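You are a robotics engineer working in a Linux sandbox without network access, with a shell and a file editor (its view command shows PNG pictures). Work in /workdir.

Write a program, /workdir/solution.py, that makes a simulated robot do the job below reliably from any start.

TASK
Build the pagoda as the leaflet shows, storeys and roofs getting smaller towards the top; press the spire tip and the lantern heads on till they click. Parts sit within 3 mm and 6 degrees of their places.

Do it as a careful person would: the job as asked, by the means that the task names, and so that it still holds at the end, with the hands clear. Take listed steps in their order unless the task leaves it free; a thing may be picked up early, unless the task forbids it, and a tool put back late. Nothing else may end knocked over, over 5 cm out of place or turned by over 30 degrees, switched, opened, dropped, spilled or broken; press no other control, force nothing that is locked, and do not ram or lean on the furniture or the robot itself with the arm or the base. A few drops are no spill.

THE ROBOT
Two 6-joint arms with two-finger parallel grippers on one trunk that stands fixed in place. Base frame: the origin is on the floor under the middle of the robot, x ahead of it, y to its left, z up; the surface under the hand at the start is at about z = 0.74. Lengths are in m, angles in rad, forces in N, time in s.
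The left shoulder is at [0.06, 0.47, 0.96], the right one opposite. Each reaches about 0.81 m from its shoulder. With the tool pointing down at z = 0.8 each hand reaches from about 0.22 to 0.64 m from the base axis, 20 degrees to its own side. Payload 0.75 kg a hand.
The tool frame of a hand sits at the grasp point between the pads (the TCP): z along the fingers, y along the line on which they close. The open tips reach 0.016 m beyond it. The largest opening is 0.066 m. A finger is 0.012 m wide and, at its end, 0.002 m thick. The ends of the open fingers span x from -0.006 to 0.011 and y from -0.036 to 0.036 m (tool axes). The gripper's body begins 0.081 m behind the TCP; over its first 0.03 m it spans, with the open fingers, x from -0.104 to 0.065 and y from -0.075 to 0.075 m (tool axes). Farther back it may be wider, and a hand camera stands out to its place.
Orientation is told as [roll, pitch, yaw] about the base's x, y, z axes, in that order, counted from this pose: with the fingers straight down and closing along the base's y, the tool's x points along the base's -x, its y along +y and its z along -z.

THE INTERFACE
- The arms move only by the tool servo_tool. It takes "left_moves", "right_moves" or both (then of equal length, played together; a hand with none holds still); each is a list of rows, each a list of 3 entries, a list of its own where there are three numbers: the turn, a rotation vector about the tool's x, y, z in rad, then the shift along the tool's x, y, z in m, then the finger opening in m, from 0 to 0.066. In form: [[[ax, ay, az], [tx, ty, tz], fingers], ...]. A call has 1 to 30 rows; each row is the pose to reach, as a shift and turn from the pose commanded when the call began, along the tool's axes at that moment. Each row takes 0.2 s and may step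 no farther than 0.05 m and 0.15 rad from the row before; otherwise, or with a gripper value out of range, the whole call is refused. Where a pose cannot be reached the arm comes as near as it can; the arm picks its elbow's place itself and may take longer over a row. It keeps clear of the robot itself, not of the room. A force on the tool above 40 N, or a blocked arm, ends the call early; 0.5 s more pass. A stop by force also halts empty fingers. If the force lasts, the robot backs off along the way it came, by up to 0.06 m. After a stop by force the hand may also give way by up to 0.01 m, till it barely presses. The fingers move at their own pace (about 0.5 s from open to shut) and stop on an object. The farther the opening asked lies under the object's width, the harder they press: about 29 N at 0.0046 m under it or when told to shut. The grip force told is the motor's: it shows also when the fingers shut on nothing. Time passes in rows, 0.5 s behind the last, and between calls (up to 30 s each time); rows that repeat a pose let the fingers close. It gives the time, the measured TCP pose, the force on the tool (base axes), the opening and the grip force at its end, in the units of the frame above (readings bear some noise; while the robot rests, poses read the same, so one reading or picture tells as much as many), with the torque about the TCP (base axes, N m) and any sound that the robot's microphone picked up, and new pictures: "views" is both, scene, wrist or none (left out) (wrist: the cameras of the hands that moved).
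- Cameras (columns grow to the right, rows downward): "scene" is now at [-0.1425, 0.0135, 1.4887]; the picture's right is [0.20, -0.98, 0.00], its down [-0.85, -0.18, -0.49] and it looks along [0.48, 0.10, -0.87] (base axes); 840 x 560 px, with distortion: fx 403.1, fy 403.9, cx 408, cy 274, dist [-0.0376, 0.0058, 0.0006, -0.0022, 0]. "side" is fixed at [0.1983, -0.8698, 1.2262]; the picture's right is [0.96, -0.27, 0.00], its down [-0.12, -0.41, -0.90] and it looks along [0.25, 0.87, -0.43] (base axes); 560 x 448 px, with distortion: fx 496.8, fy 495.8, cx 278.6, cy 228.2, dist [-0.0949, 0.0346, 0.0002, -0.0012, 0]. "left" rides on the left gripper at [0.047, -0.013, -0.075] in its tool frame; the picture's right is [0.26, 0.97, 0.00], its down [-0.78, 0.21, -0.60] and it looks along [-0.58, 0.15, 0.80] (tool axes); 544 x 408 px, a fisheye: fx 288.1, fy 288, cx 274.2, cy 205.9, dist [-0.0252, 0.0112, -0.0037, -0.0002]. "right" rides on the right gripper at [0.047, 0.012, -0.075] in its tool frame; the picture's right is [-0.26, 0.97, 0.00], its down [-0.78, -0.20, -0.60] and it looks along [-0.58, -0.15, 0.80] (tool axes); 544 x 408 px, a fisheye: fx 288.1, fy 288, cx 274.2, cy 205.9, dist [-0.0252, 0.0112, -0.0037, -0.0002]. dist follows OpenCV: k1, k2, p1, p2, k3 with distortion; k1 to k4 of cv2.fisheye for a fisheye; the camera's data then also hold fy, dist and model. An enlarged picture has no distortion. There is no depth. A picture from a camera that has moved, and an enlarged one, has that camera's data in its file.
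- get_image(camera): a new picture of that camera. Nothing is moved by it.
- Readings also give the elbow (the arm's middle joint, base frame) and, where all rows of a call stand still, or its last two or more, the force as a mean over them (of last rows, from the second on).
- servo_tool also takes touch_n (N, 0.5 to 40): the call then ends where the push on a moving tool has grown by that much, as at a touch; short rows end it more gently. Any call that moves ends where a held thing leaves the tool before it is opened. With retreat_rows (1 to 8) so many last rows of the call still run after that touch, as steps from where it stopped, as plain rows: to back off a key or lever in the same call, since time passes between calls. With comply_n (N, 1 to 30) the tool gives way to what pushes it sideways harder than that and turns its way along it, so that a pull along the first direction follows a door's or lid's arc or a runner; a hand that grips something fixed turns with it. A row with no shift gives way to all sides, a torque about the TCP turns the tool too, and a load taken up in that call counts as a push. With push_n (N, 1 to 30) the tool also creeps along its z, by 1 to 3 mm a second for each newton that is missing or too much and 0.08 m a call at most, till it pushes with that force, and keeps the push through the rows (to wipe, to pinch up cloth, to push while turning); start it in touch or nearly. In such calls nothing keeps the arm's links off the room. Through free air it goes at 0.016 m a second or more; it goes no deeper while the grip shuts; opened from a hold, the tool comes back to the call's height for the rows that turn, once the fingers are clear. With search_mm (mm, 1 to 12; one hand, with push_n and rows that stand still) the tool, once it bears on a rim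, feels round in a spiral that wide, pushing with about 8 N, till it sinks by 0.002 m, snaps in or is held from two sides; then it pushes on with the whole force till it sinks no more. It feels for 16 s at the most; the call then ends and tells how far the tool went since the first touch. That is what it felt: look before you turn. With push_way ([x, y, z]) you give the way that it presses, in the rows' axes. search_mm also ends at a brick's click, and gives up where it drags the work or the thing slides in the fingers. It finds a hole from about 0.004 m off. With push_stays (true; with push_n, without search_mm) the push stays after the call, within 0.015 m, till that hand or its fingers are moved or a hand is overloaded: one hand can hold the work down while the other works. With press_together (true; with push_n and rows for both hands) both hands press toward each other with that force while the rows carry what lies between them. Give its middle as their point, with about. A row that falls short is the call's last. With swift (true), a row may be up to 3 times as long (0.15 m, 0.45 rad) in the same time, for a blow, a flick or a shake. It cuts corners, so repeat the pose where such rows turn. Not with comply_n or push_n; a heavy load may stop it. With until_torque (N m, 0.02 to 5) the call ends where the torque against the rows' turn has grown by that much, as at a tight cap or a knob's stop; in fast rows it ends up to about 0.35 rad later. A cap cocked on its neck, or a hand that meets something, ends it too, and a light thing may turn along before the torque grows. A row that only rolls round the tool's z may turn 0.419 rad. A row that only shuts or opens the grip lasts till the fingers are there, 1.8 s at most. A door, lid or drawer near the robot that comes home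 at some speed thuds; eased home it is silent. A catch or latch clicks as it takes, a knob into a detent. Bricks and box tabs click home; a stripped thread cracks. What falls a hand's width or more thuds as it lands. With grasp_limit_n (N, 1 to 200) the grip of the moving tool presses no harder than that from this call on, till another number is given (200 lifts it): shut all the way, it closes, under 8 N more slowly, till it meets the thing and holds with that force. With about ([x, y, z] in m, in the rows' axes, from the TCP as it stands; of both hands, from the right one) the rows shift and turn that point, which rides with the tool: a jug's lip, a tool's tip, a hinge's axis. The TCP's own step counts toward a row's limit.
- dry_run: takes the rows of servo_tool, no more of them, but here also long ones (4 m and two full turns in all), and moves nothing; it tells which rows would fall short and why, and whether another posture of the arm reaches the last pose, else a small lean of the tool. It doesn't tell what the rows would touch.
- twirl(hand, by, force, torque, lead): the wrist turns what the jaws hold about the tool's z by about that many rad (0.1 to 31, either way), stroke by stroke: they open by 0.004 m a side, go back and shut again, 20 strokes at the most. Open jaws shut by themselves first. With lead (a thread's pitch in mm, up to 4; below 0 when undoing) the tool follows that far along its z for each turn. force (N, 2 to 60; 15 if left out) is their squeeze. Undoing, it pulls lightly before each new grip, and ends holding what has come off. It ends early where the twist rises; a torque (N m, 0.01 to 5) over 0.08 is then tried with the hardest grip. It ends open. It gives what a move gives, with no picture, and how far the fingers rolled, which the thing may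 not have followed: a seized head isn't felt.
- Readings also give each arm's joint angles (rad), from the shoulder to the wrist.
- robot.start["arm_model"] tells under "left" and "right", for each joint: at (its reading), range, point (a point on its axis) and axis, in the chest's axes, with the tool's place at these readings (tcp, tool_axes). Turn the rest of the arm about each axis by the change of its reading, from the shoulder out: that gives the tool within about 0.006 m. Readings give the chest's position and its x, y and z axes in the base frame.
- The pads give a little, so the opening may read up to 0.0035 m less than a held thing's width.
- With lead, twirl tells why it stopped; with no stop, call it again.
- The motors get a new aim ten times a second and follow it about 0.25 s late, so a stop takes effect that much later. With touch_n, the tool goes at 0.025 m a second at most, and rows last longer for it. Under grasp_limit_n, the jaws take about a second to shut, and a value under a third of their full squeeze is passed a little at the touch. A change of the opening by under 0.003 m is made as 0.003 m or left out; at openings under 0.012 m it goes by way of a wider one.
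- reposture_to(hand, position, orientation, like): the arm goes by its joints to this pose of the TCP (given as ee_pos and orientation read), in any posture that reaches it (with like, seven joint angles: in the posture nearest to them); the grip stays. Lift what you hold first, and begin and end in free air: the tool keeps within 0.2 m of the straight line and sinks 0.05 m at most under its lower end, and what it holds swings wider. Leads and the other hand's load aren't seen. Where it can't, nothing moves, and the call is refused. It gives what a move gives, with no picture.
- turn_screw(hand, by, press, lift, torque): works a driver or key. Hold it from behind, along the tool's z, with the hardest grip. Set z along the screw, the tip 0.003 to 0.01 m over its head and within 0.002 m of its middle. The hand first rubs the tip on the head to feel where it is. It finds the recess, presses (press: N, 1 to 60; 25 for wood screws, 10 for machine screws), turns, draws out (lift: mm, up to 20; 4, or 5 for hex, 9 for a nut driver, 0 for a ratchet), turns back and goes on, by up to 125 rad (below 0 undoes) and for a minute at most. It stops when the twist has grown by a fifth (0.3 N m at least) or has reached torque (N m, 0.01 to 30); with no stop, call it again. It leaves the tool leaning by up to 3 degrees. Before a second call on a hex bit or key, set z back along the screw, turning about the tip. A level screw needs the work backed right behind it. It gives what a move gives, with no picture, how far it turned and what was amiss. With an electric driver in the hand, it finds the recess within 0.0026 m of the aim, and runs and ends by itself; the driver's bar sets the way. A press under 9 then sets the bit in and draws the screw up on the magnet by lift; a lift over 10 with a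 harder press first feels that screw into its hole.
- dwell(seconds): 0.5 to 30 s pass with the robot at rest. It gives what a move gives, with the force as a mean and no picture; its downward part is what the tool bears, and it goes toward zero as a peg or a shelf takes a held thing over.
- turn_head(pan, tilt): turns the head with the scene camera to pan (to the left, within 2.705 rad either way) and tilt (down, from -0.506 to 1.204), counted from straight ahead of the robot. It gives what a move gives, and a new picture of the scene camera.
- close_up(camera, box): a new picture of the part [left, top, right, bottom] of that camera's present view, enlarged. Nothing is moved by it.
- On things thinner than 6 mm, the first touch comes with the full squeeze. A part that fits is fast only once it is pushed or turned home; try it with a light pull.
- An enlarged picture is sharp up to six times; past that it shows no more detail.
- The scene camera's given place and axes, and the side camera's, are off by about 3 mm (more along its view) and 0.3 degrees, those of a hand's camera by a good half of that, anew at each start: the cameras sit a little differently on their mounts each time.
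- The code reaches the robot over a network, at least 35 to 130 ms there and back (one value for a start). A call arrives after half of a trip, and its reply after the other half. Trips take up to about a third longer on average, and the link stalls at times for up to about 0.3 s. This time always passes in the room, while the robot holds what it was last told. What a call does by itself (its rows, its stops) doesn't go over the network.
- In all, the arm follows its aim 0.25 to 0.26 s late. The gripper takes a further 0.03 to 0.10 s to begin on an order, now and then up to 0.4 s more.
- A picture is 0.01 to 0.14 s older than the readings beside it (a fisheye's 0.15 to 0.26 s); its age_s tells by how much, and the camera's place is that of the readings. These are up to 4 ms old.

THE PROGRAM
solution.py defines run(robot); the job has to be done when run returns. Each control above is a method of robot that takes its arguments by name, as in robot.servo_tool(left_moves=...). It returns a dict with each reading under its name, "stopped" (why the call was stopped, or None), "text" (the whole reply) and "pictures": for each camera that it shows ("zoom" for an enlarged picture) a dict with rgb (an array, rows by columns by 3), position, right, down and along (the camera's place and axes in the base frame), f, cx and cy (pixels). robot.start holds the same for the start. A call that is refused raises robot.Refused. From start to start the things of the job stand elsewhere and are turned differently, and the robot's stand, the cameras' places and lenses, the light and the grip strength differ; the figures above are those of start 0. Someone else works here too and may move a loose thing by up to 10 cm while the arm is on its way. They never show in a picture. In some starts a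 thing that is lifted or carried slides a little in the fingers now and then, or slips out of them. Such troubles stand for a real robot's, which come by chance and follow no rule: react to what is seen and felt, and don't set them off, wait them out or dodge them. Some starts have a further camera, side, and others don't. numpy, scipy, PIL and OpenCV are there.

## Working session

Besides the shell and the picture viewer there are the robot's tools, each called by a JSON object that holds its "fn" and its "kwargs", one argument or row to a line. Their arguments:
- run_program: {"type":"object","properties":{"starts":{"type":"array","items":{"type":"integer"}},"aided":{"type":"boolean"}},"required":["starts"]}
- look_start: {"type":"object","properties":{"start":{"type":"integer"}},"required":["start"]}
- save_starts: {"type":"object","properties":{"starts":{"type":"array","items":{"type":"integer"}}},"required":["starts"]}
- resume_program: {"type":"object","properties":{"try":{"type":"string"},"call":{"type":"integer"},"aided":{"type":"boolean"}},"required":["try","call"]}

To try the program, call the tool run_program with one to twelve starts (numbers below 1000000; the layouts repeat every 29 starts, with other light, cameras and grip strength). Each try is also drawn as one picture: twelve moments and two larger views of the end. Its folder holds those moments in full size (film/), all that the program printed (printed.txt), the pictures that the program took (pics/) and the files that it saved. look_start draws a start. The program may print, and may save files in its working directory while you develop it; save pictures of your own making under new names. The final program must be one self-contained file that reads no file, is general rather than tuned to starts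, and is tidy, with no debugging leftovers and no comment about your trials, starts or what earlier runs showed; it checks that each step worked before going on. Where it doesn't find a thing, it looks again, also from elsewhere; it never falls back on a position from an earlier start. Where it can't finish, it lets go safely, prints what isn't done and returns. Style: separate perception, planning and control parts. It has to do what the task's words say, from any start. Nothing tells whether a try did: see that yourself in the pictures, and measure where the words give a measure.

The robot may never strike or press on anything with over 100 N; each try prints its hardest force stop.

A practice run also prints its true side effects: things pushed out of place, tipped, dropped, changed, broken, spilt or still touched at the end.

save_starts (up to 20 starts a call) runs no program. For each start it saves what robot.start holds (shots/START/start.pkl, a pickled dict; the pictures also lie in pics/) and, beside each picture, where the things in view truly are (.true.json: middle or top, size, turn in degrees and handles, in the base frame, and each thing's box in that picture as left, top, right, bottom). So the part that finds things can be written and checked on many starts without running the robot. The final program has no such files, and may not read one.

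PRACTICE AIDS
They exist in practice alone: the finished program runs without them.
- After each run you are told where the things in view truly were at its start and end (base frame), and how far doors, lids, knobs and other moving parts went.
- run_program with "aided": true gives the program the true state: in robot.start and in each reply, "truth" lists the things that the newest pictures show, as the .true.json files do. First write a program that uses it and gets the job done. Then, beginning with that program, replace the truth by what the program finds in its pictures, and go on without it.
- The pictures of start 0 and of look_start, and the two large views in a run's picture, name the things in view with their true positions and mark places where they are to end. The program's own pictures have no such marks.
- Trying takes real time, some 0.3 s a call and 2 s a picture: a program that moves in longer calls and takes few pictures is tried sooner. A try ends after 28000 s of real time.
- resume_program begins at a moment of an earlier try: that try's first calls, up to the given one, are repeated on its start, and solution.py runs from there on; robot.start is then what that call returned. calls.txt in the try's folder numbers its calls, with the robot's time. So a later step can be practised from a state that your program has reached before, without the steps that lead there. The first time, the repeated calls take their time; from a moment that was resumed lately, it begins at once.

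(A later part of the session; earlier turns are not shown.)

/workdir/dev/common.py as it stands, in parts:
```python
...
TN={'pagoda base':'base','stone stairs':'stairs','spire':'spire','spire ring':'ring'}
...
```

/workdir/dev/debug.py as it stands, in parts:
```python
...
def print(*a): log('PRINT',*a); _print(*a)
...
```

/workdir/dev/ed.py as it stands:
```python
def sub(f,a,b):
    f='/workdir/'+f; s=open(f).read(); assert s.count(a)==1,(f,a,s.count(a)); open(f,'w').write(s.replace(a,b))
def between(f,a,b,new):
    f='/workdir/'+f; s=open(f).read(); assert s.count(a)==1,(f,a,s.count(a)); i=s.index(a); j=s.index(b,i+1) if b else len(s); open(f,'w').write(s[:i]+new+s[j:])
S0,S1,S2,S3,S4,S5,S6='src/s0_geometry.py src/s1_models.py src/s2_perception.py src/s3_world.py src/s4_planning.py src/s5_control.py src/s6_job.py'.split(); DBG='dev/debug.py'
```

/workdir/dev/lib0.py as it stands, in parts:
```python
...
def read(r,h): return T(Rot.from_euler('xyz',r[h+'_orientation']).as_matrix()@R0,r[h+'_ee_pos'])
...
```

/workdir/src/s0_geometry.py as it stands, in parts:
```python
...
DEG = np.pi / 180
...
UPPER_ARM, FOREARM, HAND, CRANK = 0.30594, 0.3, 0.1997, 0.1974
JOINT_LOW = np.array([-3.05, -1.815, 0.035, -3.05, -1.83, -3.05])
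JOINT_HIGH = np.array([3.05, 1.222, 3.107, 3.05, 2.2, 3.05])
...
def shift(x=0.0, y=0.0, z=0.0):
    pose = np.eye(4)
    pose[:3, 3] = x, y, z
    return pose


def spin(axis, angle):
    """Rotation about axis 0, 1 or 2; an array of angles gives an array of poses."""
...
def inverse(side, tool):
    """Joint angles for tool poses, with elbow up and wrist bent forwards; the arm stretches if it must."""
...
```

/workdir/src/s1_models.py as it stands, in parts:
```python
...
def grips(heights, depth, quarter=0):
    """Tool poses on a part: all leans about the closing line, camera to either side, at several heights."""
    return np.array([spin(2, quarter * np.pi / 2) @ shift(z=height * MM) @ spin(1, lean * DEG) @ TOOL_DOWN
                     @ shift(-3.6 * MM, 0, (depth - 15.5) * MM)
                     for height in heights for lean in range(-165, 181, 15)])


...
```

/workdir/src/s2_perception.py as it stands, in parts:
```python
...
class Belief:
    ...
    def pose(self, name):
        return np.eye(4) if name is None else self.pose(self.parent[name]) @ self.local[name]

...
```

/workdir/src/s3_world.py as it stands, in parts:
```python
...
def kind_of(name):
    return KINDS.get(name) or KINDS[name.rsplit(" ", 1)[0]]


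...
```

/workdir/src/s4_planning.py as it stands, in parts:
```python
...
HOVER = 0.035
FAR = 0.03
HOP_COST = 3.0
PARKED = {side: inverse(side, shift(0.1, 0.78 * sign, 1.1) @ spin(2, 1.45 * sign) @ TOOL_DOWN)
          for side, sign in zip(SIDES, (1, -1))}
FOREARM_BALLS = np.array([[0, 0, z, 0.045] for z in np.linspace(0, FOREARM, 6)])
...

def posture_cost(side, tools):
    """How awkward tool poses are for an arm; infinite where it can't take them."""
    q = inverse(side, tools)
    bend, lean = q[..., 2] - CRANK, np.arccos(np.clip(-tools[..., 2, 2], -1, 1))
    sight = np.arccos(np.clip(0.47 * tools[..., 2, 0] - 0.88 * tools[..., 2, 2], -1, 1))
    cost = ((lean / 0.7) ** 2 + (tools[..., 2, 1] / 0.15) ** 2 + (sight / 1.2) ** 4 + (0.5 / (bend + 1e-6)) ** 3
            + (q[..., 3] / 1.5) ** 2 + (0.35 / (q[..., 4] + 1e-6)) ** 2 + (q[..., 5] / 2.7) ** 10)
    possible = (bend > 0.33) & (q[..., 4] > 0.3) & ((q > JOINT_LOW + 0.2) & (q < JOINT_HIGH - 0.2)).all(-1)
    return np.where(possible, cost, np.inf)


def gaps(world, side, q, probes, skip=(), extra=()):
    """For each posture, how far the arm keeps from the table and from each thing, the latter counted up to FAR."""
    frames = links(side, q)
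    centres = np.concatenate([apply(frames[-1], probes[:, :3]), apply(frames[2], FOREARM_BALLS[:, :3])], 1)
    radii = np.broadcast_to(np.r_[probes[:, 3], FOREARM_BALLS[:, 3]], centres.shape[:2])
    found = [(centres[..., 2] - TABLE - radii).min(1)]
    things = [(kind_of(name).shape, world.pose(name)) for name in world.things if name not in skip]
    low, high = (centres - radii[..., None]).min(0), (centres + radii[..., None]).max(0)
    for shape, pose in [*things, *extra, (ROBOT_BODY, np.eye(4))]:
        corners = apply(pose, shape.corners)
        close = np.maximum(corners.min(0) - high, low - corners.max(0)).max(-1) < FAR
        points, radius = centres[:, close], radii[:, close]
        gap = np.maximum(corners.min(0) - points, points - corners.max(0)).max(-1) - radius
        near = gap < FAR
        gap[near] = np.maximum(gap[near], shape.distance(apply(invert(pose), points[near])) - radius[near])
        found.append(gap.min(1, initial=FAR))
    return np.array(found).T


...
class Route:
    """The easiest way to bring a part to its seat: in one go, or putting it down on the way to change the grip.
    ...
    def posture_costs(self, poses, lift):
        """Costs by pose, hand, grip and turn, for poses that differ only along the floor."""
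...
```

```bash
cd /workdir; python - <<'E'
exec(open('/workdir/dev/ed.py').read())
between(S4,'def posture_cost(side, tools):','def gaps(','''def posture_cost(side, tools):
    """How awkward tool poses are for an arm; infinite where it can't take them."""
    q = inverse(side, tools)
    bend, lean = q[..., 2] - CRANK, np.arccos(np.clip(-tools[..., 2, 2], -1, 1))
    sight = np.arccos(np.clip(0.47 * tools[..., 2, 0] - 0.88 * tools[..., 2, 2], -1, 1))
    cost = ((lean / 0.7) ** 2 + (tools[..., 2, 1] / 0.15) ** 2 + (sight / 1.2) ** 4 + (0.5 / (bend + 1e-6)) ** 3
            + (q[..., 1] / 1.1) ** 12 + (q[..., 3] / 1.5) ** 2 + (0.35 / (q[..., 4] + 1e-6)) ** 2
            + (q[..., 5] / 2.7) ** 10)
    possible = (bend > 0.3) & (q[..., 4] > 0.25) & ((q > JOINT_LOW + SPARE) & (q < JOINT_HIGH - SPARE)).all(-1)
    return np.where(possible, cost, np.inf)


''')
sub(S4,'HOP_COST = 3.0\n','HOP_COST = 3.0\nSPARE = np.array([0.2, 0.05, 0.2, 0.2, 0.2, 0.2])\n')
E
cat > dev/reach.py <<'E'
exec(open('/workdir/dev/common.py').read())
import json
def best(kind,pose):
    r=Route.__new__(Route); r.kind=kind; r.grips=kind.grips; r.local=kind.turns@kind.grips[:,None]
    return r.posture_costs(pose[None],HOVER)[0].min((1,2))
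rows=[]
for s in range(29):
    th=json.load(open(f'/workdir/shots/{s}/pics/000_scene.true.json'))['things']
    for t in th:
        n=TN.get(t['name'])
        if n in (None,'base'): continue
        k=kind_of(n); pose=shift(*t['centre'][:2],t['foot_top_z'][0])@spin(2,t['yaw']*DEG)@k.rests[0]
        c=best(k,pose); rows.append((c.min(),s,n,t['centre'][:2],t['yaw'],c))
rows.sort(key=lambda r:-r[0])
for r in rows[:25]: print(r)
print(len(rows))
for n in ('storey 3','stairs','roof 1','ring'):
    k=kind_of(n); print(n)
    for y in np.arange(-.5,.6,.05):
        print('%5.2f'%y,end=' ')
        for x in np.arange(.25,.82,.03):
            cs=[best(k,shift(x,y,.74)@spin(2,a*DEG)@k.rests[0]).min() for a in (range(0,90,15) if k.folds==4 else range(0,360,30) if k.folds==1 else [0])]
            f=np.mean(np.array(cs)<12); print('%3s'%('.' if f==1 else '#' if f==0 else int(f*10)),end='')
        print()
E
python dev/reach.py
```

```text
(np.float32(inf), 2, 'storey 5', [0.689, -0.179], 113.0, array([inf, inf], dtype=float32))
(np.float32(inf), 5, 'storey 5', [0.692, -0.192], 69.0, array([inf, inf], dtype=float32))
(np.float32(inf), 14, 'storey 4', [0.55, 0.0], -90.0, array([inf, inf], dtype=float32))
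(np.float32(inf), 17, 'storey 5', [0.618, -0.032], -140.0, array([inf, inf], dtype=float32))
(np.float32(inf), 18, 'storey 4', [0.675, -0.156], 29.0, array([inf, inf], dtype=float32))
(np.float32(inf), 27, 'storey 1', [0.715, -0.231], 58.0, array([inf, inf], dtype=float32))
(np.float32(6.1165414), 3, 'storey 5', [0.674, -0.116], 144.0, array([  inf, 6.117], dtype=float32))
(np.float32(4.7378874), 25, 'storey 5', [0.641, -0.052], 21.0, array([  inf, 4.738], dtype=float32))
(np.float32(4.4041953), 22, 'storey 4', [0.553, 0.005], -91.0, array([4.404,   inf], dtype=float32))
(np.float32(4.175092), 13, 'storey 5', [0.708, -0.268], 57.0, array([  inf, 4.175], dtype=float32))
(np.float32(4.0637307), 20, 'storey 1', [0.718, -0.211], -140.0, array([  inf, 4.064], dtype=float32))
(np.float32(3.8469486), 11, 'storey 4', [0.676, -0.213], 69.0, array([  inf, 3.847], dtype=float32))
(np.float32(3.8263173), 7, 'storey 4', [0.666, -0.127], -162.0, array([  inf, 3.826], dtype=float32))
(np.float32(3.8261406), 21, 'storey 4', [0.675, -0.14], -50.0, array([  inf, 3.826], dtype=float32))
(np.float32(3.8208344), 15, 'storey 1', [0.555, -0.018], -91.0, array([  inf, 3.821], dtype=float32))
(np.float32(3.1719134), 26, 'storey 5', [0.652, -0.135], -57.0, array([  inf, 3.172], dtype=float32))
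(np.float32(3.1517327), 10, 'storey 1', [0.642, -0.12], 180.0, array([  inf, 3.152], dtype=float32))
(np.float32(3.0926657), 3, 'storey 4', [0.564, -0.036], -90.0, array([  inf, 3.093], dtype=float32))
(np.float32(3.0641398), 19, 'storey 4', [0.637, -0.124], -93.0, array([  inf, 3.064], dtype=float32))
(np.float32(3.031206), 8, 'storey 1', [0.609, -0.07], 147.0, array([  inf, 3.031], dtype=float32))
(np.float32(3.0044584), 6, 'storey 1', [0.673, -0.179], -43.0, array([  inf, 3.004], dtype=float32))
(np.float32(2.7774305), 28, 'storey 5', [0.689, -0.224], 106.0, array([  inf, 2.777], dtype=float32))
(np.float32(2.3705244), 16, 'storey 4', [0.605, -0.102], -93.0, array([  inf, 2.371], dtype=float32))
(np.float32(2.3513598), 0, 'storey 5', [0.695, -0.262], -74.0, array([  inf, 2.351], dtype=float32))
(np.float32(2.2420938), 15, 'storey 5', [0.581, 0.074], -179.0, array([2.242,   inf], dtype=float32))
435
storey 3
-0.50   .  .  .  .  .  .  .  .  .  .  .  .  .  .  .  .  .  5  #
-0.45   .  .  .  .  .  .  .  .  .  .  .  .  .  .  .  .  .  5  #
-0.40   .  .  .  .  .  .  .  .  .  .  .  .  .  .  .  .  .  5  #
-0.35   .  .  .  .  .  .  .  .  .  .  .  .  .  .  .  .  8  6  #
-0.30   .  .  .  .  .  .  .  .  .  .  .  .  .  .  .  .  6  5  #
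-0.25   .  .  .  .  .  .  .  .  .  .  .  .  .  .  .  .  5  #  #
-0.20   .  .  .  .  .  .  .  .  .  .  .  .  .  .  .  5  1  #  #
-0.15   .  .  .  .  .  .  .  .  .  .  .  .  .  .  6  5  #  #  #
-0.10   .  .  .  .  .  .  .  .  .  .  .  .  .  8  5  #  #  #  #
-0.05   .  .  .  .  .  .  .  .  .  .  .  .  5  5  #  #  #  #  #
-0.00   .  .  .  .  .  .  .  .  .  .  8  6  #  #  #  #  #  #  #
 0.05   .  .  .  .  .  .  .  .  .  .  .  .  5  5  #  #  #  #  #
 0.10   .  .  .  .  .  .  .  .  .  .  .  .  .  8  5  #  #  #  #
 0.15   .  .  .  .  .  .  .  .  .  .  .  .  .  .  6  5  #  #  #
 0.20   .  .  .  .  .  .  .  .  .  .  .  .  .  .  .  5  1  #  #
 0.25   .  .  .  .  .  .  .  .  .  .  .  .  .  .  .  .  5  #  #
 0.30   .  .  .  .  .  .  .  .  .  .  .  .  .  .  .  .  6  5  #
 0.35   .  .  .  .  .  .  .  .  .  .  .  .  .  .  .  .  8  6  #
 0.40   .  .  .  .  .  .  .  .  .  .  .  .  .  .  .  .  .  5  #
 0.45   .  .  .  .  .  .  .  .  .  .  .  .  .  .  .  .  .  5  #
 0.50   .  .  .  .  .  .  .  .  .  .  .  .  .  .  .  .  .  5  #
 0.55   .  .  .  .  .  .  .  .  .  .  .  .  .  .  .  .  .  6  #
stairs
-0.50   .  .  .  .  .  .  .  .  .  .  .  .  .  .  8  6  5  3  #
-0.45   .  .  .  .  .  .  .  .  .  .  .  .  .  .  8  6  5  3  #
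-0.40   .  .  .  .  .  .  .  .  .  .  .  .  .  .  8  6  5  3  #
-0.35   .  .  .  .  .  .  .  .  .  .  .  .  .  .  6  6  5  3  #
-0.30   .  .  .  .  .  .  .  .  .  .  .  .  .  .  6  6  3  3  #
-0.25   .  .  .  .  .  .  .  .  .  .  .  .  .  6  6  5  3  1  #
-0.20   .  .  .  .  .  .  .  .  .  .  .  .  8  6  5  1  3  #  #
-0.15   .  .  .  .  .  .  .  .  .  .  .  8  8  5  5  1  #  #  #
-0.10   .  .  .  .  .  .  .  .  .  .  8  6  5  5  1  #  #  #  #
-0.05   .  .  .  .  .  .  .  .  .  .  .  5  3  3  #  #  #  #  #
-0.00   .  .  .  .  .  .  .  .  .  .  6  6  6  #  #  #  #  #  #
 0.05   .  .  .  .  .  .  .  .  .  .  .  5  3  3  #  #  #  #  #
 0.10   .  .  .  .  .  .  .  .  .  .  8  6  5  5  1  #  #  #  #
 0.15   .  .  .  .  .  .  .  .  .  .  .  8  8  5  5  1  #  #  #
 0.20   .  .  .  .  .  .  .  .  .  .  .  .  8  6  5  1  3  #  #
 0.25   .  .  .  .  .  .  .  .  .  .  .  .  .  6  6  5  3  1  #
 0.30   .  .  .  .  .  .  .  .  .  .  .  .  .  .  6  6  3  3  #
 0.35   .  .  .  .  .  .  .  .  .  .  .  .  .  .  6  6  5  3  #
 0.40   .  .  .  .  .  .  .  .  .  .  .  .  .  .  8  6  5  3  #
 0.45   .  .  .  .  .  .  .  .  .  .  .  .  .  .  8  6  5  3  #
 0.50   .  .  .  .  .  .  .  .  .  .  .  .  .  .  8  6  5  3  #
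 0.55   .  .  .  .  .  .  .  .  .  .  .  .  .  .  8  6  5  3  #
roof 1
-0.50   .  .  .  .  .  .  .  .  .  .  .  .  .  .  .  .  .  6  3
-0.45   .  .  .  .  .  .  .  .  .  .  .  .  .  .  .  .  .  6  3
-0.40   .  .  .  .  .  .  .  .  .  .  .  .  .  .  .  .  .  6  #
-0.35   .  .  .  .  .  .  .  .  .  .  .  .  .  .  .  .  .  6  #
-0.30   .  .  .  .  .  .  .  .  .  .  .  .  .  .  .  .  8  5  #
-0.25   .  .  .  .  .  .  .  .  .  .  .  .  .  .  .  .  8  3  #
-0.20   .  .  .  .  .  .  .  .  .  .  .  .  .  .  .  .  6  #  #
-0.15   .  .  .  .  .  .  .  .  .  .  .  .  .  .  8  6  #  #  #
-0.10   .  .  .  .  .  .  .  .  .  .  .  .  .  8  6  #  #  #  #
-0.05   .  .  .  .  .  .  .  .  .  .  .  .  .  6  #  #  #  #  #
-0.00   .  .  .  .  .  .  .  .  .  .  .  6  5  #  #  #  #  #  #
 0.05   .  .  .  .  .  .  .  .  .  .  .  .  .  6  #  #  #  #  #
 0.10   .  .  .  .  .  .  .  .  .  .  .  .  .  8  6  #  #  #  #
 0.15   .  .  .  .  .  .  .  .  .  .  .  .  .  .  8  6  #  #  #
 0.20   .  .  .  .  .  .  .  .  .  .  .  .  .  .  .  .  6  #  #
 0.25   .  .  .  .  .  .  .  .  .  .  .  .  .  .  .  .  8  3  #
 0.30   .  .  .  .  .  .  .  .  .  .  .  .  .  .  .  .  8  5  #
 0.35   .  .  .  .  .  .  .  .  .  .  .  .  .  .  .  .  .  6  #
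 0.40   .  .  .  .  .  .  .  .  .  .  .  .  .  .  .  .  .  6  #
 0.45   .  .  .  .  .  .  .  .  .  .  .  .  .  .  .  .  .  6  3
 0.50   .  .  .  .  .  .  .  .  .  .  .  .  .  .  .  .  .  6  3
 0.55   .  .  .  .  .  .  .  .  .  .  .  .  .  .  .  .  .  6  #
ring
-0.50   .  .  .  .  .  .  .  .  .  .  .  .  .  .  .  .  .  .  #
-0.45   .  .  .  .  .  .  .  .  .  .  .  .  .  .  .  .  .  .  #
-0.40   .  .  .  .  .  .  .  .  .  .  .  .  .  .  .  .  .  .  #
-0.35   .  .  .  .  .  .  .  .  .  .  .  .  .  .  .  .  .  .  #
-0.30   .  .  .  .  .  .  .  .  .  .  .  .  .  .  .  .  .  .  #
-0.25   .  .  .  .  .  .  .  .  .  .  .  .  .  .  .  .  .  #  #
-0.20   .  .  .  .  .  .  .  .  .  .  .  .  .  .  .  .  .  #  #
-0.15   .  .  .  .  .  .  .  .  .  .  .  .  .  .  .  .  #  #  #
-0.10   .  .  .  .  .  .  .  .  .  .  .  .  .  .  .  #  #  #  #
-0.05   .  .  .  .  .  .  .  .  .  .  .  .  .  .  #  #  #  #  #
-0.00   .  .  .  .  .  .  .  .  .  .  .  .  #  #  #  #  #  #  #
 0.05   .  .  .  .  .  .  .  .  .  .  .  .  .  .  #  #  #  #  #
 0.10   .  .  .  .  .  .  .  .  .  .  .  .  .  .  .  #  #  #  #
 0.15   .  .  .  .  .  .  .  .  .  .  .  .  .  .  .  .  #  #  #
 0.20   .  .  .  .  .  .  .  .  .  .  .  .  .  .  .  .  .  #  #
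 0.25   .  .  .  .  .  .  .  .  .  .  .  .  .  .  .  .  .  #  #
 0.30   .  .  .  .  .  .  .  .  .  .  .  .  .  .  .  .  .  .  #
 0.35   .  .  .  .  .  .  .  .  .  .  .  .  .  .  .  .  .  .  #
 0.40   .  .  .  .  .  .  .  .  .  .  .  .  .  .  .  .  .  .  #
 0.45   .  .  .  .  .  .  .  .  .  .  .  .  .  .  .  .  .  .  #
 0.50   .  .  .  .  .  .  .  .  .  .  .  .  .  .  .  .  .  .  #
 0.55   .  .  .  .  .  .  .  .  .  .  .  .  .  .  .  .  .  .  #
```

```bash
cd /workdir; for s in 24 1 3 5 8 12; do echo "== $s"; grep -v "look[0-9]* " runs/023_start$s/log.txt | awk '/MOUNT head|MOUNT tip|PRESS/{p=1} /PICK|RECOVER|PUT_DOWN/{p=0} p' | grep -v approach | cut -c1-520 | head -16; done
```

```text
== 24
[ 166   312] MOUNT head 1 left [331. 212. 797.] lean15 o36 q[-0.84  0.5   1.82  0.17  1.05  0.51]
[ 179   334]   lower [-0.4 -0.3 -11.5]3 [-0.5 1.1 -10.3]5 [-0.4 1.0 -9.3]7 tilt [0.2 0.3 -0.0]
[ 182   338] REPLY None ['heard: snap']
[ 189   349]   press w22.3 [-0.3 -0.5 3.8]10 [-0.0 -1.1 3.1]11 [-0.5 -1.0 0.8]10* [-2.4 -0.5 -1.3]14* [-2.2 -1.7 -1.7]16* [-4.2 -2.6 -3.5]16* [-3.0 -2.3 -6.2]15* [-3.0 -2.0 -6.5]13* [-3.0 -2.0 -6.5]11* [-3.1 -1.8 -6.4]10*
[ 194   355]   seat head 1 [-0.2 0.5 -0.1] tilt 1.0 truth err None
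[ 208   381] MOUNT head 2 right [346.  86. 796.] lean30 o36 q[0.99 0.91 1.1  0.49 0.77 2.15]
[ 227   415]   lower [-0.3 -0.1 -12.7]4 [0.1 -0.1 -11.9]4 [-0.7 -0.5 -10.9]6 [-1.9 -0.3 -10.4]7 tilt [-0.1 0.3 0.2]
[ 232   423]   press w22.6 [3.1 -2.2 5.2]12 [4.3 -2.9 4.5]13 [5.0 -6.3 0.8]14 [5.4 -6.4 0.8]11 [5.2 -6.6 0.9]7
[ 236   431] PRINT Trouble: the head 2 isn't where it was.
[ 247   447] PRESS head 2
[ 276   487]   press w5.5 [-0.3 1.4 6.8]1 [0.3 0.6 6.4]2 [-0.2 0.3 3.9]3 [-0.4 0.5 3.5]4 [-0.7 2.0 3.0]7 [-0.2 1.4 2.5]9 [-0.5 1.8 1.7]10 [-0.1 0.6 -0.0]12 [-0.8 1.4 -0.9]14 [-0.2 0.3 -1.7]15 [0.3 0.0 -1.9]19 [0.2 0.2 -2.0]22 [0.4 0.4 -2.2]23 [-14.8 12.8 -28.8]1
[ 280   492] PRINT Trouble: the head 2 isn't where it was.
== 1
[ 211   395] MOUNT head 1 left [496.  22. 800.] lean15 o36 q[-0.81  1.    0.84  0.05  1.04 -0.17]
[ 235   432]   lower [1.3 1.8 -11.5]5 [-2.3 -3.4 -4.9]3 [-3.9 -3.9 -0.2]4 tilt [-0.2 0.2 -0.6]
[ 236   433]   press w22.9 [-0.6 5.4 -11.5]3
[ 241   441]   seat head 1 [5.5 0.2 -14.5] tilt 4.9 truth err None
[ 241   441] PRINT Trouble: the head 1 doesn't sit right.
[ 357   624] MOUNT head 2 left [480. 143. 799.] lean0 o36 q[-0.66  0.82  1.18  0.01  1.15  0.78]
[ 370   655]   lower [0.5 0.1 -12.4]3 [-1.0 1.4 -11.6]5 [-0.7 0.1 -10.6]8 tilt [-0.2 0.2 0.1]
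[ 374   661] REPLY None ['heard: snap']
[ 379   669]   press w22.3 [1.2 -0.6 6.2]10 [0.1 -1.2 5.4]12 [-0.2 -0.7 4.5]14 [-4.3 1.4 -2.8]12* [-3.8 1.3 -3.5]14* [-3.3 0.8 -5.3]16* [-3.3 0.7 -5.3]14* [-3.1 0.6 -5.8]11* [-3.5 1.0 -5.8]8*
[ 384   680]   seat head 2 [2.0 1.7 -0.2] tilt 6.1 truth err None
[ 394   701] PRESS head 2
[ 422   742]   press w7.8 [-0.7 -0.8 2.6]1* [-2.1 -0.1 2.4]2* [-2.5 0.3 1.7]4* [-0.8 -1.0 1.5]5* [-2.1 0.0 1.1]9* [-0.6 -0.9 1.0]12* [-0.8 -0.7 0.8]15* [0.3 -0.2 0.4]17* [0.0 -0.1 0.3]20* [0.0 -0.0 0.3]19* [0.1 -0.0 0.3]20* [-1.1 1.0 0.1]14* [0.0 -0.1 0.2]12* [-0.9 0.7 0.1]10*
[ 427   750]   seat head 2 [0.1 0.4 -0.5] tilt 1.5 truth err None
== 3
[ 160   304] MOUNT head 1 left [348.  34. 799.] lean0 o36 q[-0.99  0.78  1.25  0.    1.11  0.67]
[ 180   339]   lower [0.1 0.8 -12.6]3 [-0.5 1.3 -11.8]5 [-0.7 1.8 -11.3]6 [-1.5 2.4 -10.0]9 [0.1 0.4 -8.8]10 [-0.4 0.9 -8.5]12 tilt [0.3 0.3 -0.1]
[ 182   342] REPLY None ['heard: snap']
[ 187   351]   press w20.5 [0.2 -0.2 3.7]14 [-1.9 2.1 -1.0]14* [-1.7 1.1 -1.4]16* [-3.0 1.6 -2.6]18* [-3.5 1.3 -2.9]19* [-3.6 1.2 -9.7]12* [-3.5 1.5 -9.8]9*
[ 192   358]   seat head 1 [0.8 0.2 0.0] tilt 1.8 truth err None
[ 233   437] MOUNT head 2 left [471.  64. 799.] lean15 o36 q[-0.71  0.88  1.09 -0.25  1.04 -2.07]
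[ 248   462]   lower [-0.5 -0.5 -12.6]3 [-0.4 0.5 -11.8]5 [-0.7 0.8 -11.3]6 [-1.1 0.8 -10.8]7 tilt [-0.0 0.5 0.1]
[ 253   471] REPLY None ['heard: snap']
[ 254   472]   press w21.6 [0.3 0.3 5.8]11 [0.8 0.3 4.8]13 [0.3 3.4 0.6]13 [1.0 4.5 -1.5]14 [0.6 7.1 -6.2]14* [0.7 7.1 -6.3]10*
[ 259   479]   seat head 2 [-0.1 0.7 0.7] tilt 4.1 truth err None
== 5
[ 158   297] MOUNT head 1 left [396. 170. 798.] lean15 o36 q[-0.66  0.69  1.44 -0.16  1.22 -0.55]
[ 174   322]   lower [-0.4 0.4 -12.9]4 [-1.8 1.4 -12.3]6 [-2.7 2.0 -9.8]4 [-2.6 0.2 -8.9]6 [-1.5 -0.9 -7.7]10 [-2.6 -2.3 -6.8]9 tilt [-0.3 0.6 0.3]
[ 175   323] REPLY None ['heard: snap']
[ 181   333]   press w22.3 [2.0 3.1 0.1]11* [1.3 2.9 -0.9]16* [1.9 4.2 -1.5]16* [1.9 5.7 -3.0]18* [0.9 4.4 -5.3]16* [0.9 4.2 -5.4]13* [0.8 4.2 -5.4]10*
[ 186   338]   seat head 1 [0.2 0.0 0.1] tilt 1.1 truth err None
[ 201   365] MOUNT head 2 right [387.  47. 799.] lean15 o36 q[ 0.96  0.97  0.9   0.16  1.06 -0.64]
[ 215   392]   lower [-0.4 -0.5 -12.4]3 [-1.0 -1.5 -11.9]4 [-1.3 -1.8 -11.5]6 [-0.5 0.1 -10.8]9 tilt [-0.2 0.0 -0.1]
[ 220   399] REPLY None ['heard: snap']
[ 224   405]   press w22.5 [0.7 -1.0 5.2]11 [0.7 -1.0 5.1]14 [0.8 -2.6 3.7]17 [0.9 -2.7 3.4]18 [2.3 -5.5 -2.3]18* [2.4 -5.4 -2.4]18* [2.7 -5.0 -2.6]18* [3.6 -5.3 -3.2]12* [3.8 -6.0 -3.4]9*
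[ 229   413]   seat head 2 [1.4 2.7 -0.5] tilt 11.4 truth err None
[ 229   413] PRESS head 2
[ 257   456]   press w7.1 [-0.3 -0.6 3.4]0* [-0.5 -0.2 2.9]3* [-1.1 -0.2 2.5]5* [-1.1 -0.3 2.4]7* [-1.4 0.2 2.2]8* [-1.7 0.8 2.0]13* [-1.4 0.3 1.6]15* [-1.3 0.3 1.6]18* [-1.1 0.4 1.3]18* [-1.0 0.3 1.2]18* [-0.7 -0.1 1.2]15* [-0.4 -0.1 1.4]12* [-0.6 0.2 1.3]9*
[ 262   463]   seat head 2 [0.8 -0.8 -0.4] tilt 1.6 truth err None
== 8
[ 194   366] MOUNT head 1 left [308. 325. 796.] lean30 o36 q[-0.37  0.46  2.01 -0.25  1.17 -0.31]
[ 210   391]   lower [0.3 -0.4 -11.5]4 [-0.2 0.3 -10.3]8 [0.2 -0.4 -9.8]14 tilt [-0.2 0.0 -0.3]
[ 214   396] REPLY None ['heard: snap']
[ 219   404]   press w22.8 [0.1 0.3 4.4]15 [0.3 0.3 4.0]17 [0.3 0.6 3.4]20 [1.0 1.6 -0.7]17* [1.7 2.2 -1.2]20* [1.7 2.1 -1.3]19* [2.1 2.1 -1.4]21* [1.9 1.8 -1.2]15* [1.6 1.5 -1.0]11*
[ 224   410]   seat head 1 [1.1 -0.9 -0.0] tilt 1.5 truth err None
== 12
[ 160   328] MOUNT head 1 left [354. 306. 801.] lean0 o36 q[-0.51  0.29  2.15 -0.    0.7  -0.49]
[ 172   351]   lower [0.3 -0.4 -11.0]2 [-2.0 0.5 -10.4]10 tilt [0.2 0.3 -0.4]
[ 181   363]   press w23.2 [3.1 -0.6 6.1]13 [1.3 0.5 6.0]16 [1.3 0.5 4.6]18 [0.3 0.9 4.8]20 [-0.4 0.7 4.6]23 [-6.7 3.1 -1.0]18 [-8.1 3.5 -1.1]14 [-8.0 3.1 -1.1]12 [-8.1 3.1 -1.1]10
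[ 186   370]   seat head 1 [0.9 -10.5 1.3] tilt 5.1 truth err None
[ 186   370] PRINT Trouble: the head 1 doesn't sit right.
[ 317   751] MOUNT head 2 left [356. 180. 796.] lean30 o36 q[-0.63  0.74  1.45 -0.3   1.4  -0.51]
[ 332   787]   lower [-0.2 0.1 -12.0]4 [-0.1 0.1 -10.9]7 [-0.1 -0.5 -10.4]11 tilt [0.2 -0.1 0.2]
[ 335   791] REPLY None ['heard: snap']
[ 341   801]   press w22.8 [1.4 1.7 5.2]14 [2.0 2.0 4.6]18 [2.1 2.5 0.1]17* [3.0 3.0 -0.3]20* [3.4 2.8 -0.5]18* [2.8 2.5 -0.5]18* [2.6 2.4 -0.5]13* [2.5 2.3 -0.4]11* [2.3 2.4 -0.3]8*
[ 346   808]   seat head 2 [-1.0 0.2 0.3] tilt 1.4 truth err None
[ 996  2003] MOUNT tip left [ 436.  240. 1026.] lean41 o29 q[-0.76 -0.04  1.9   0.67  0.84  2.06]
[ 999  2023] PRINT Trouble: the spire isn't where it was.
[1009  2060] MOUNT tip left [ 435.  240. 1027.] lean42 o29 q[-0.76 -0.05  1.92  0.69  0.81  2.03]
[1027  2161]   lower [-0.4 0.7 -12.8]3 [-0.9 2.4 -11.3]4 [-1.8 1.1 -10.6]6 [-0.3 2.0 -8.9]9 [1.2 2.6 -8.1]11 tilt [1.2 -0.2 -0.5]
[1028  2167] REPLY None ['heard: snap']
[1030  2180]   press w16.3 [-4.8 -3.0 0.2]12* [-6.3 -3.2 -1.0]15* [-6.3 -3.2 -0.8]11*
```

```bash
cd /workdir; grep -v "look[0-9]* " runs/023_start12/log.txt | awk '/MOUNT spire/{p=1} /MOUNT ring 2/{p=0} p' | cut -c1-420 | head -40; grep -h "left the tool" -B3 runs/023_start1/log.txt | cut -c1-200; tail -5 runs/023_start1/printed.txt | cut -c1-600; ls runs | tail -12
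```

```text
[ 726  1412] MOUNT spire left [ 445.  250. 1005.] lean30 o19 q[-0.3   0.18  1.62 -0.53  1.23 -1.72]
[ 737  1440]   approach up [-0.1 -0.0 -0.0] n 4 tilt [0.0 -0.0 -0.1]
[ 745  1461]   lower [0.1 -0.6 -18.2]3 [-0.1 -0.4 -14.7]3 [0.3 -0.6 -10.8]3 [0.5 0.1 -6.9]4 [-0.7 0.7 -5.0]5 [-1.3 0.8 -5.0]6 [-1.8 -2.5 -2.6]7 [-1.2 -7.4 2.6]8 tilt [-1.7 0.5 0.6]
[ 750  1476]   seat spire [-2.3 0.8 -3.4] tilt 3.2 truth err ('[2.4 -3.3 -2.3 0.0]', 0)
[ 750  1476] PRINT Trouble: the spire doesn't sit right.
[ 750  1476] RECOVER
[ 760  1491] SURVEY missing ['post 1'] 5s
[ 760  1491] PICK spire left [ 444.  237. 1019.] lean1 o19 q[-0.55  0.31  1.29  0.02  1.54  1.04]
[ 768  1511]   approach up [0.4 0.5 -3.0] [-0.3 -0.5 0.6] n 3 tilt [-0.0 -0.1 -0.0]
[ 771  1519]   grasp w-0.3 [0.4 0.5 0.7 0.1 0.1 0.0]
[ 772  1523] MOUNT spire left [ 444.  237. 1018.] lean0 o19 q[-0.55  0.31  1.29  0.01  1.54  1.03]
[ 784  1544]   approach up [-0.2 -0.1 -2.6] [-0.2 -0.9 -0.1] [0.5 0.2 0.8] [-0.3 -0.1 0.1] n 7 tilt [-0.0 -0.2 -0.1]
[ 790  1561]   lower [-0.5 -0.7 -17.6]3 [0.0 -0.2 -13.8]2 [0.5 0.3 -10.3]2 [1.0 0.8 -5.4]2 [0.5 1.3 -1.7]6 [0.4 0.9 -0.7]6 tilt [0.1 -0.0 0.4]
[ 795  1574]   seat spire [0.2 -0.0 -2.0] tilt 1.0 truth err ('[2.4 -4.1 -1.2 0.0]', 0)
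[ 795  1575] PICK ring 1 left [353.  61. 767.] lean0 o34 q[-0.95  0.78  1.37  0.    0.99  0.77]
[ 802  1584]   approach up [-0.1 0.1 -2.3] [0.2 -0.9 1.0] n 3 tilt [-0.1 0.1 0.3]
[ 805  1587]   grasp w-1.1 [1.1 -0.0 -0.2 0.1 0.3 0.4]
[ 806  1589] MOUNT ring 1 left [444. 238. 997.] lean1 o34 q[-0.55  0.32  1.35  0.01  1.47  1.04]
[ 822  1615]   approach up [0.6 0.3 -3.6] [0.1 -0.6 -0.2] [-0.1 -0.7 -0.2] [-0.7 0.2 -0.0] [0.3 -0.2 0.1] n 10 tilt [0.1 0.0 0.1]
[ 839  1642]   lower [-0.1 -0.6 -47.4]2 [-0.2 -0.4 -42.8]3 [0.3 -0.3 -39.6]3 [0.8 0.0 -39.6]4 [-0.2 -0.1 -34.9]4 [-0.3 -0.9 -31.0]4 [-0.0 -0.6 -28.7]1 [0.4 1.2 -27.3]2 [0.3 0.2 -23.6]2 [0.1 -0.7 -20.9]1 [0.5 0.4 -16.8]2 [-0.0 0.8 -13.2]2 [0.4 0.9 -10.5]2 [0.5 0.9 -9.0]2 [0.5 1.1 -7.3]1 [0.4 0.4 -3.5]2 [-0.4 -0.1 -3.2]7 tilt [0.1 0.0 -0.0]
[ 844  1654]   seat ring 1 [-0.0 0.1 1.1] tilt 1.0 truth err ('[2.5 -3.5 1.8 0.0]', 0)
[ 844  1654] PICK ring 2 left [316.  -6. 767.] lean0 o34 q[-1.08  0.9   1.13  0.    1.11  1.1 ]
[ 851  1664]   approach up [0.4 -0.6 -1.3] [0.1 0.3 0.8] n 3 tilt [-0.2 0.1 0.2]
[ 854  1667]   grasp w-1.1 [-1.5 0.6 -0.7 -0.0 -0.3 0.0]
[ 562   978]   approach up [-0.7 0.4 -4.2] [-0.6 -0.2 -0.1] n 3 tilt [0.3 -0.1 -0.4]
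[ 565   981]   grasp w-0.5 [-0.5 0.7 -0.2 -0.1 -0.1 -0.1]
[ 566   983] MOUNT roof 2 left [400.  74. 866.] lean0 o35 q[-0.86  0.68  1.19  0.    1.27 -0.99]
[ 567   985] REPLY stopped in row 6 (left hand): the held thing left the tool; the commanded pose is now the measured one ['stopped in row 6 (left hand): the held thing left the tool; the commanded po
[ 567   985] PRINT Trouble: the left arm was stopped: stopped in row 6 (left hand): the held thing left the tool; the commanded pose is now the measured one.
--
[ 833  1410]   look135 left f288 0.2s x1: roof 5 0.88/123/0.2/s0, roof tray 0.88/62/0.1/s1  
[ 837  1412]   approach up [-2.5 -0.7 -3.7] [0.1 0.8 -1.1] n 4 tilt [-0.0 0.2 -0.4]
[ 840  1415]   grasp w-0.8 [-0.6 0.4 0.5 -0.3 -0.2 0.3]
[ 841  1417] REPLY stopped in row 6 (left hand): the held thing left the tool; the commanded pose is now the measured one ['stopped in row 6 (left hand): the held thing left the tool; the commanded po
[ 841  1417] PRINT Trouble: the left arm was stopped: stopped in row 6 (left hand): the held thing left the tool; the commanded pose is now the measured one.
    if RECOVERS[0]>MAX_RECOVER: raise SystemError('too many recoveries')
                                ^^^^^^^^^^^^^^^^^^^^^^^^^^^^^^^^^^^^^^^^
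SystemError: too many recoveries

calls 841 looks 135 real 1417s cpu 191s
021_start24
022_start24
023_start1
023_start12
023_start24
023_start3
023_start5
023_start8
024_start24
025_start24
026_start24
027_start24
```

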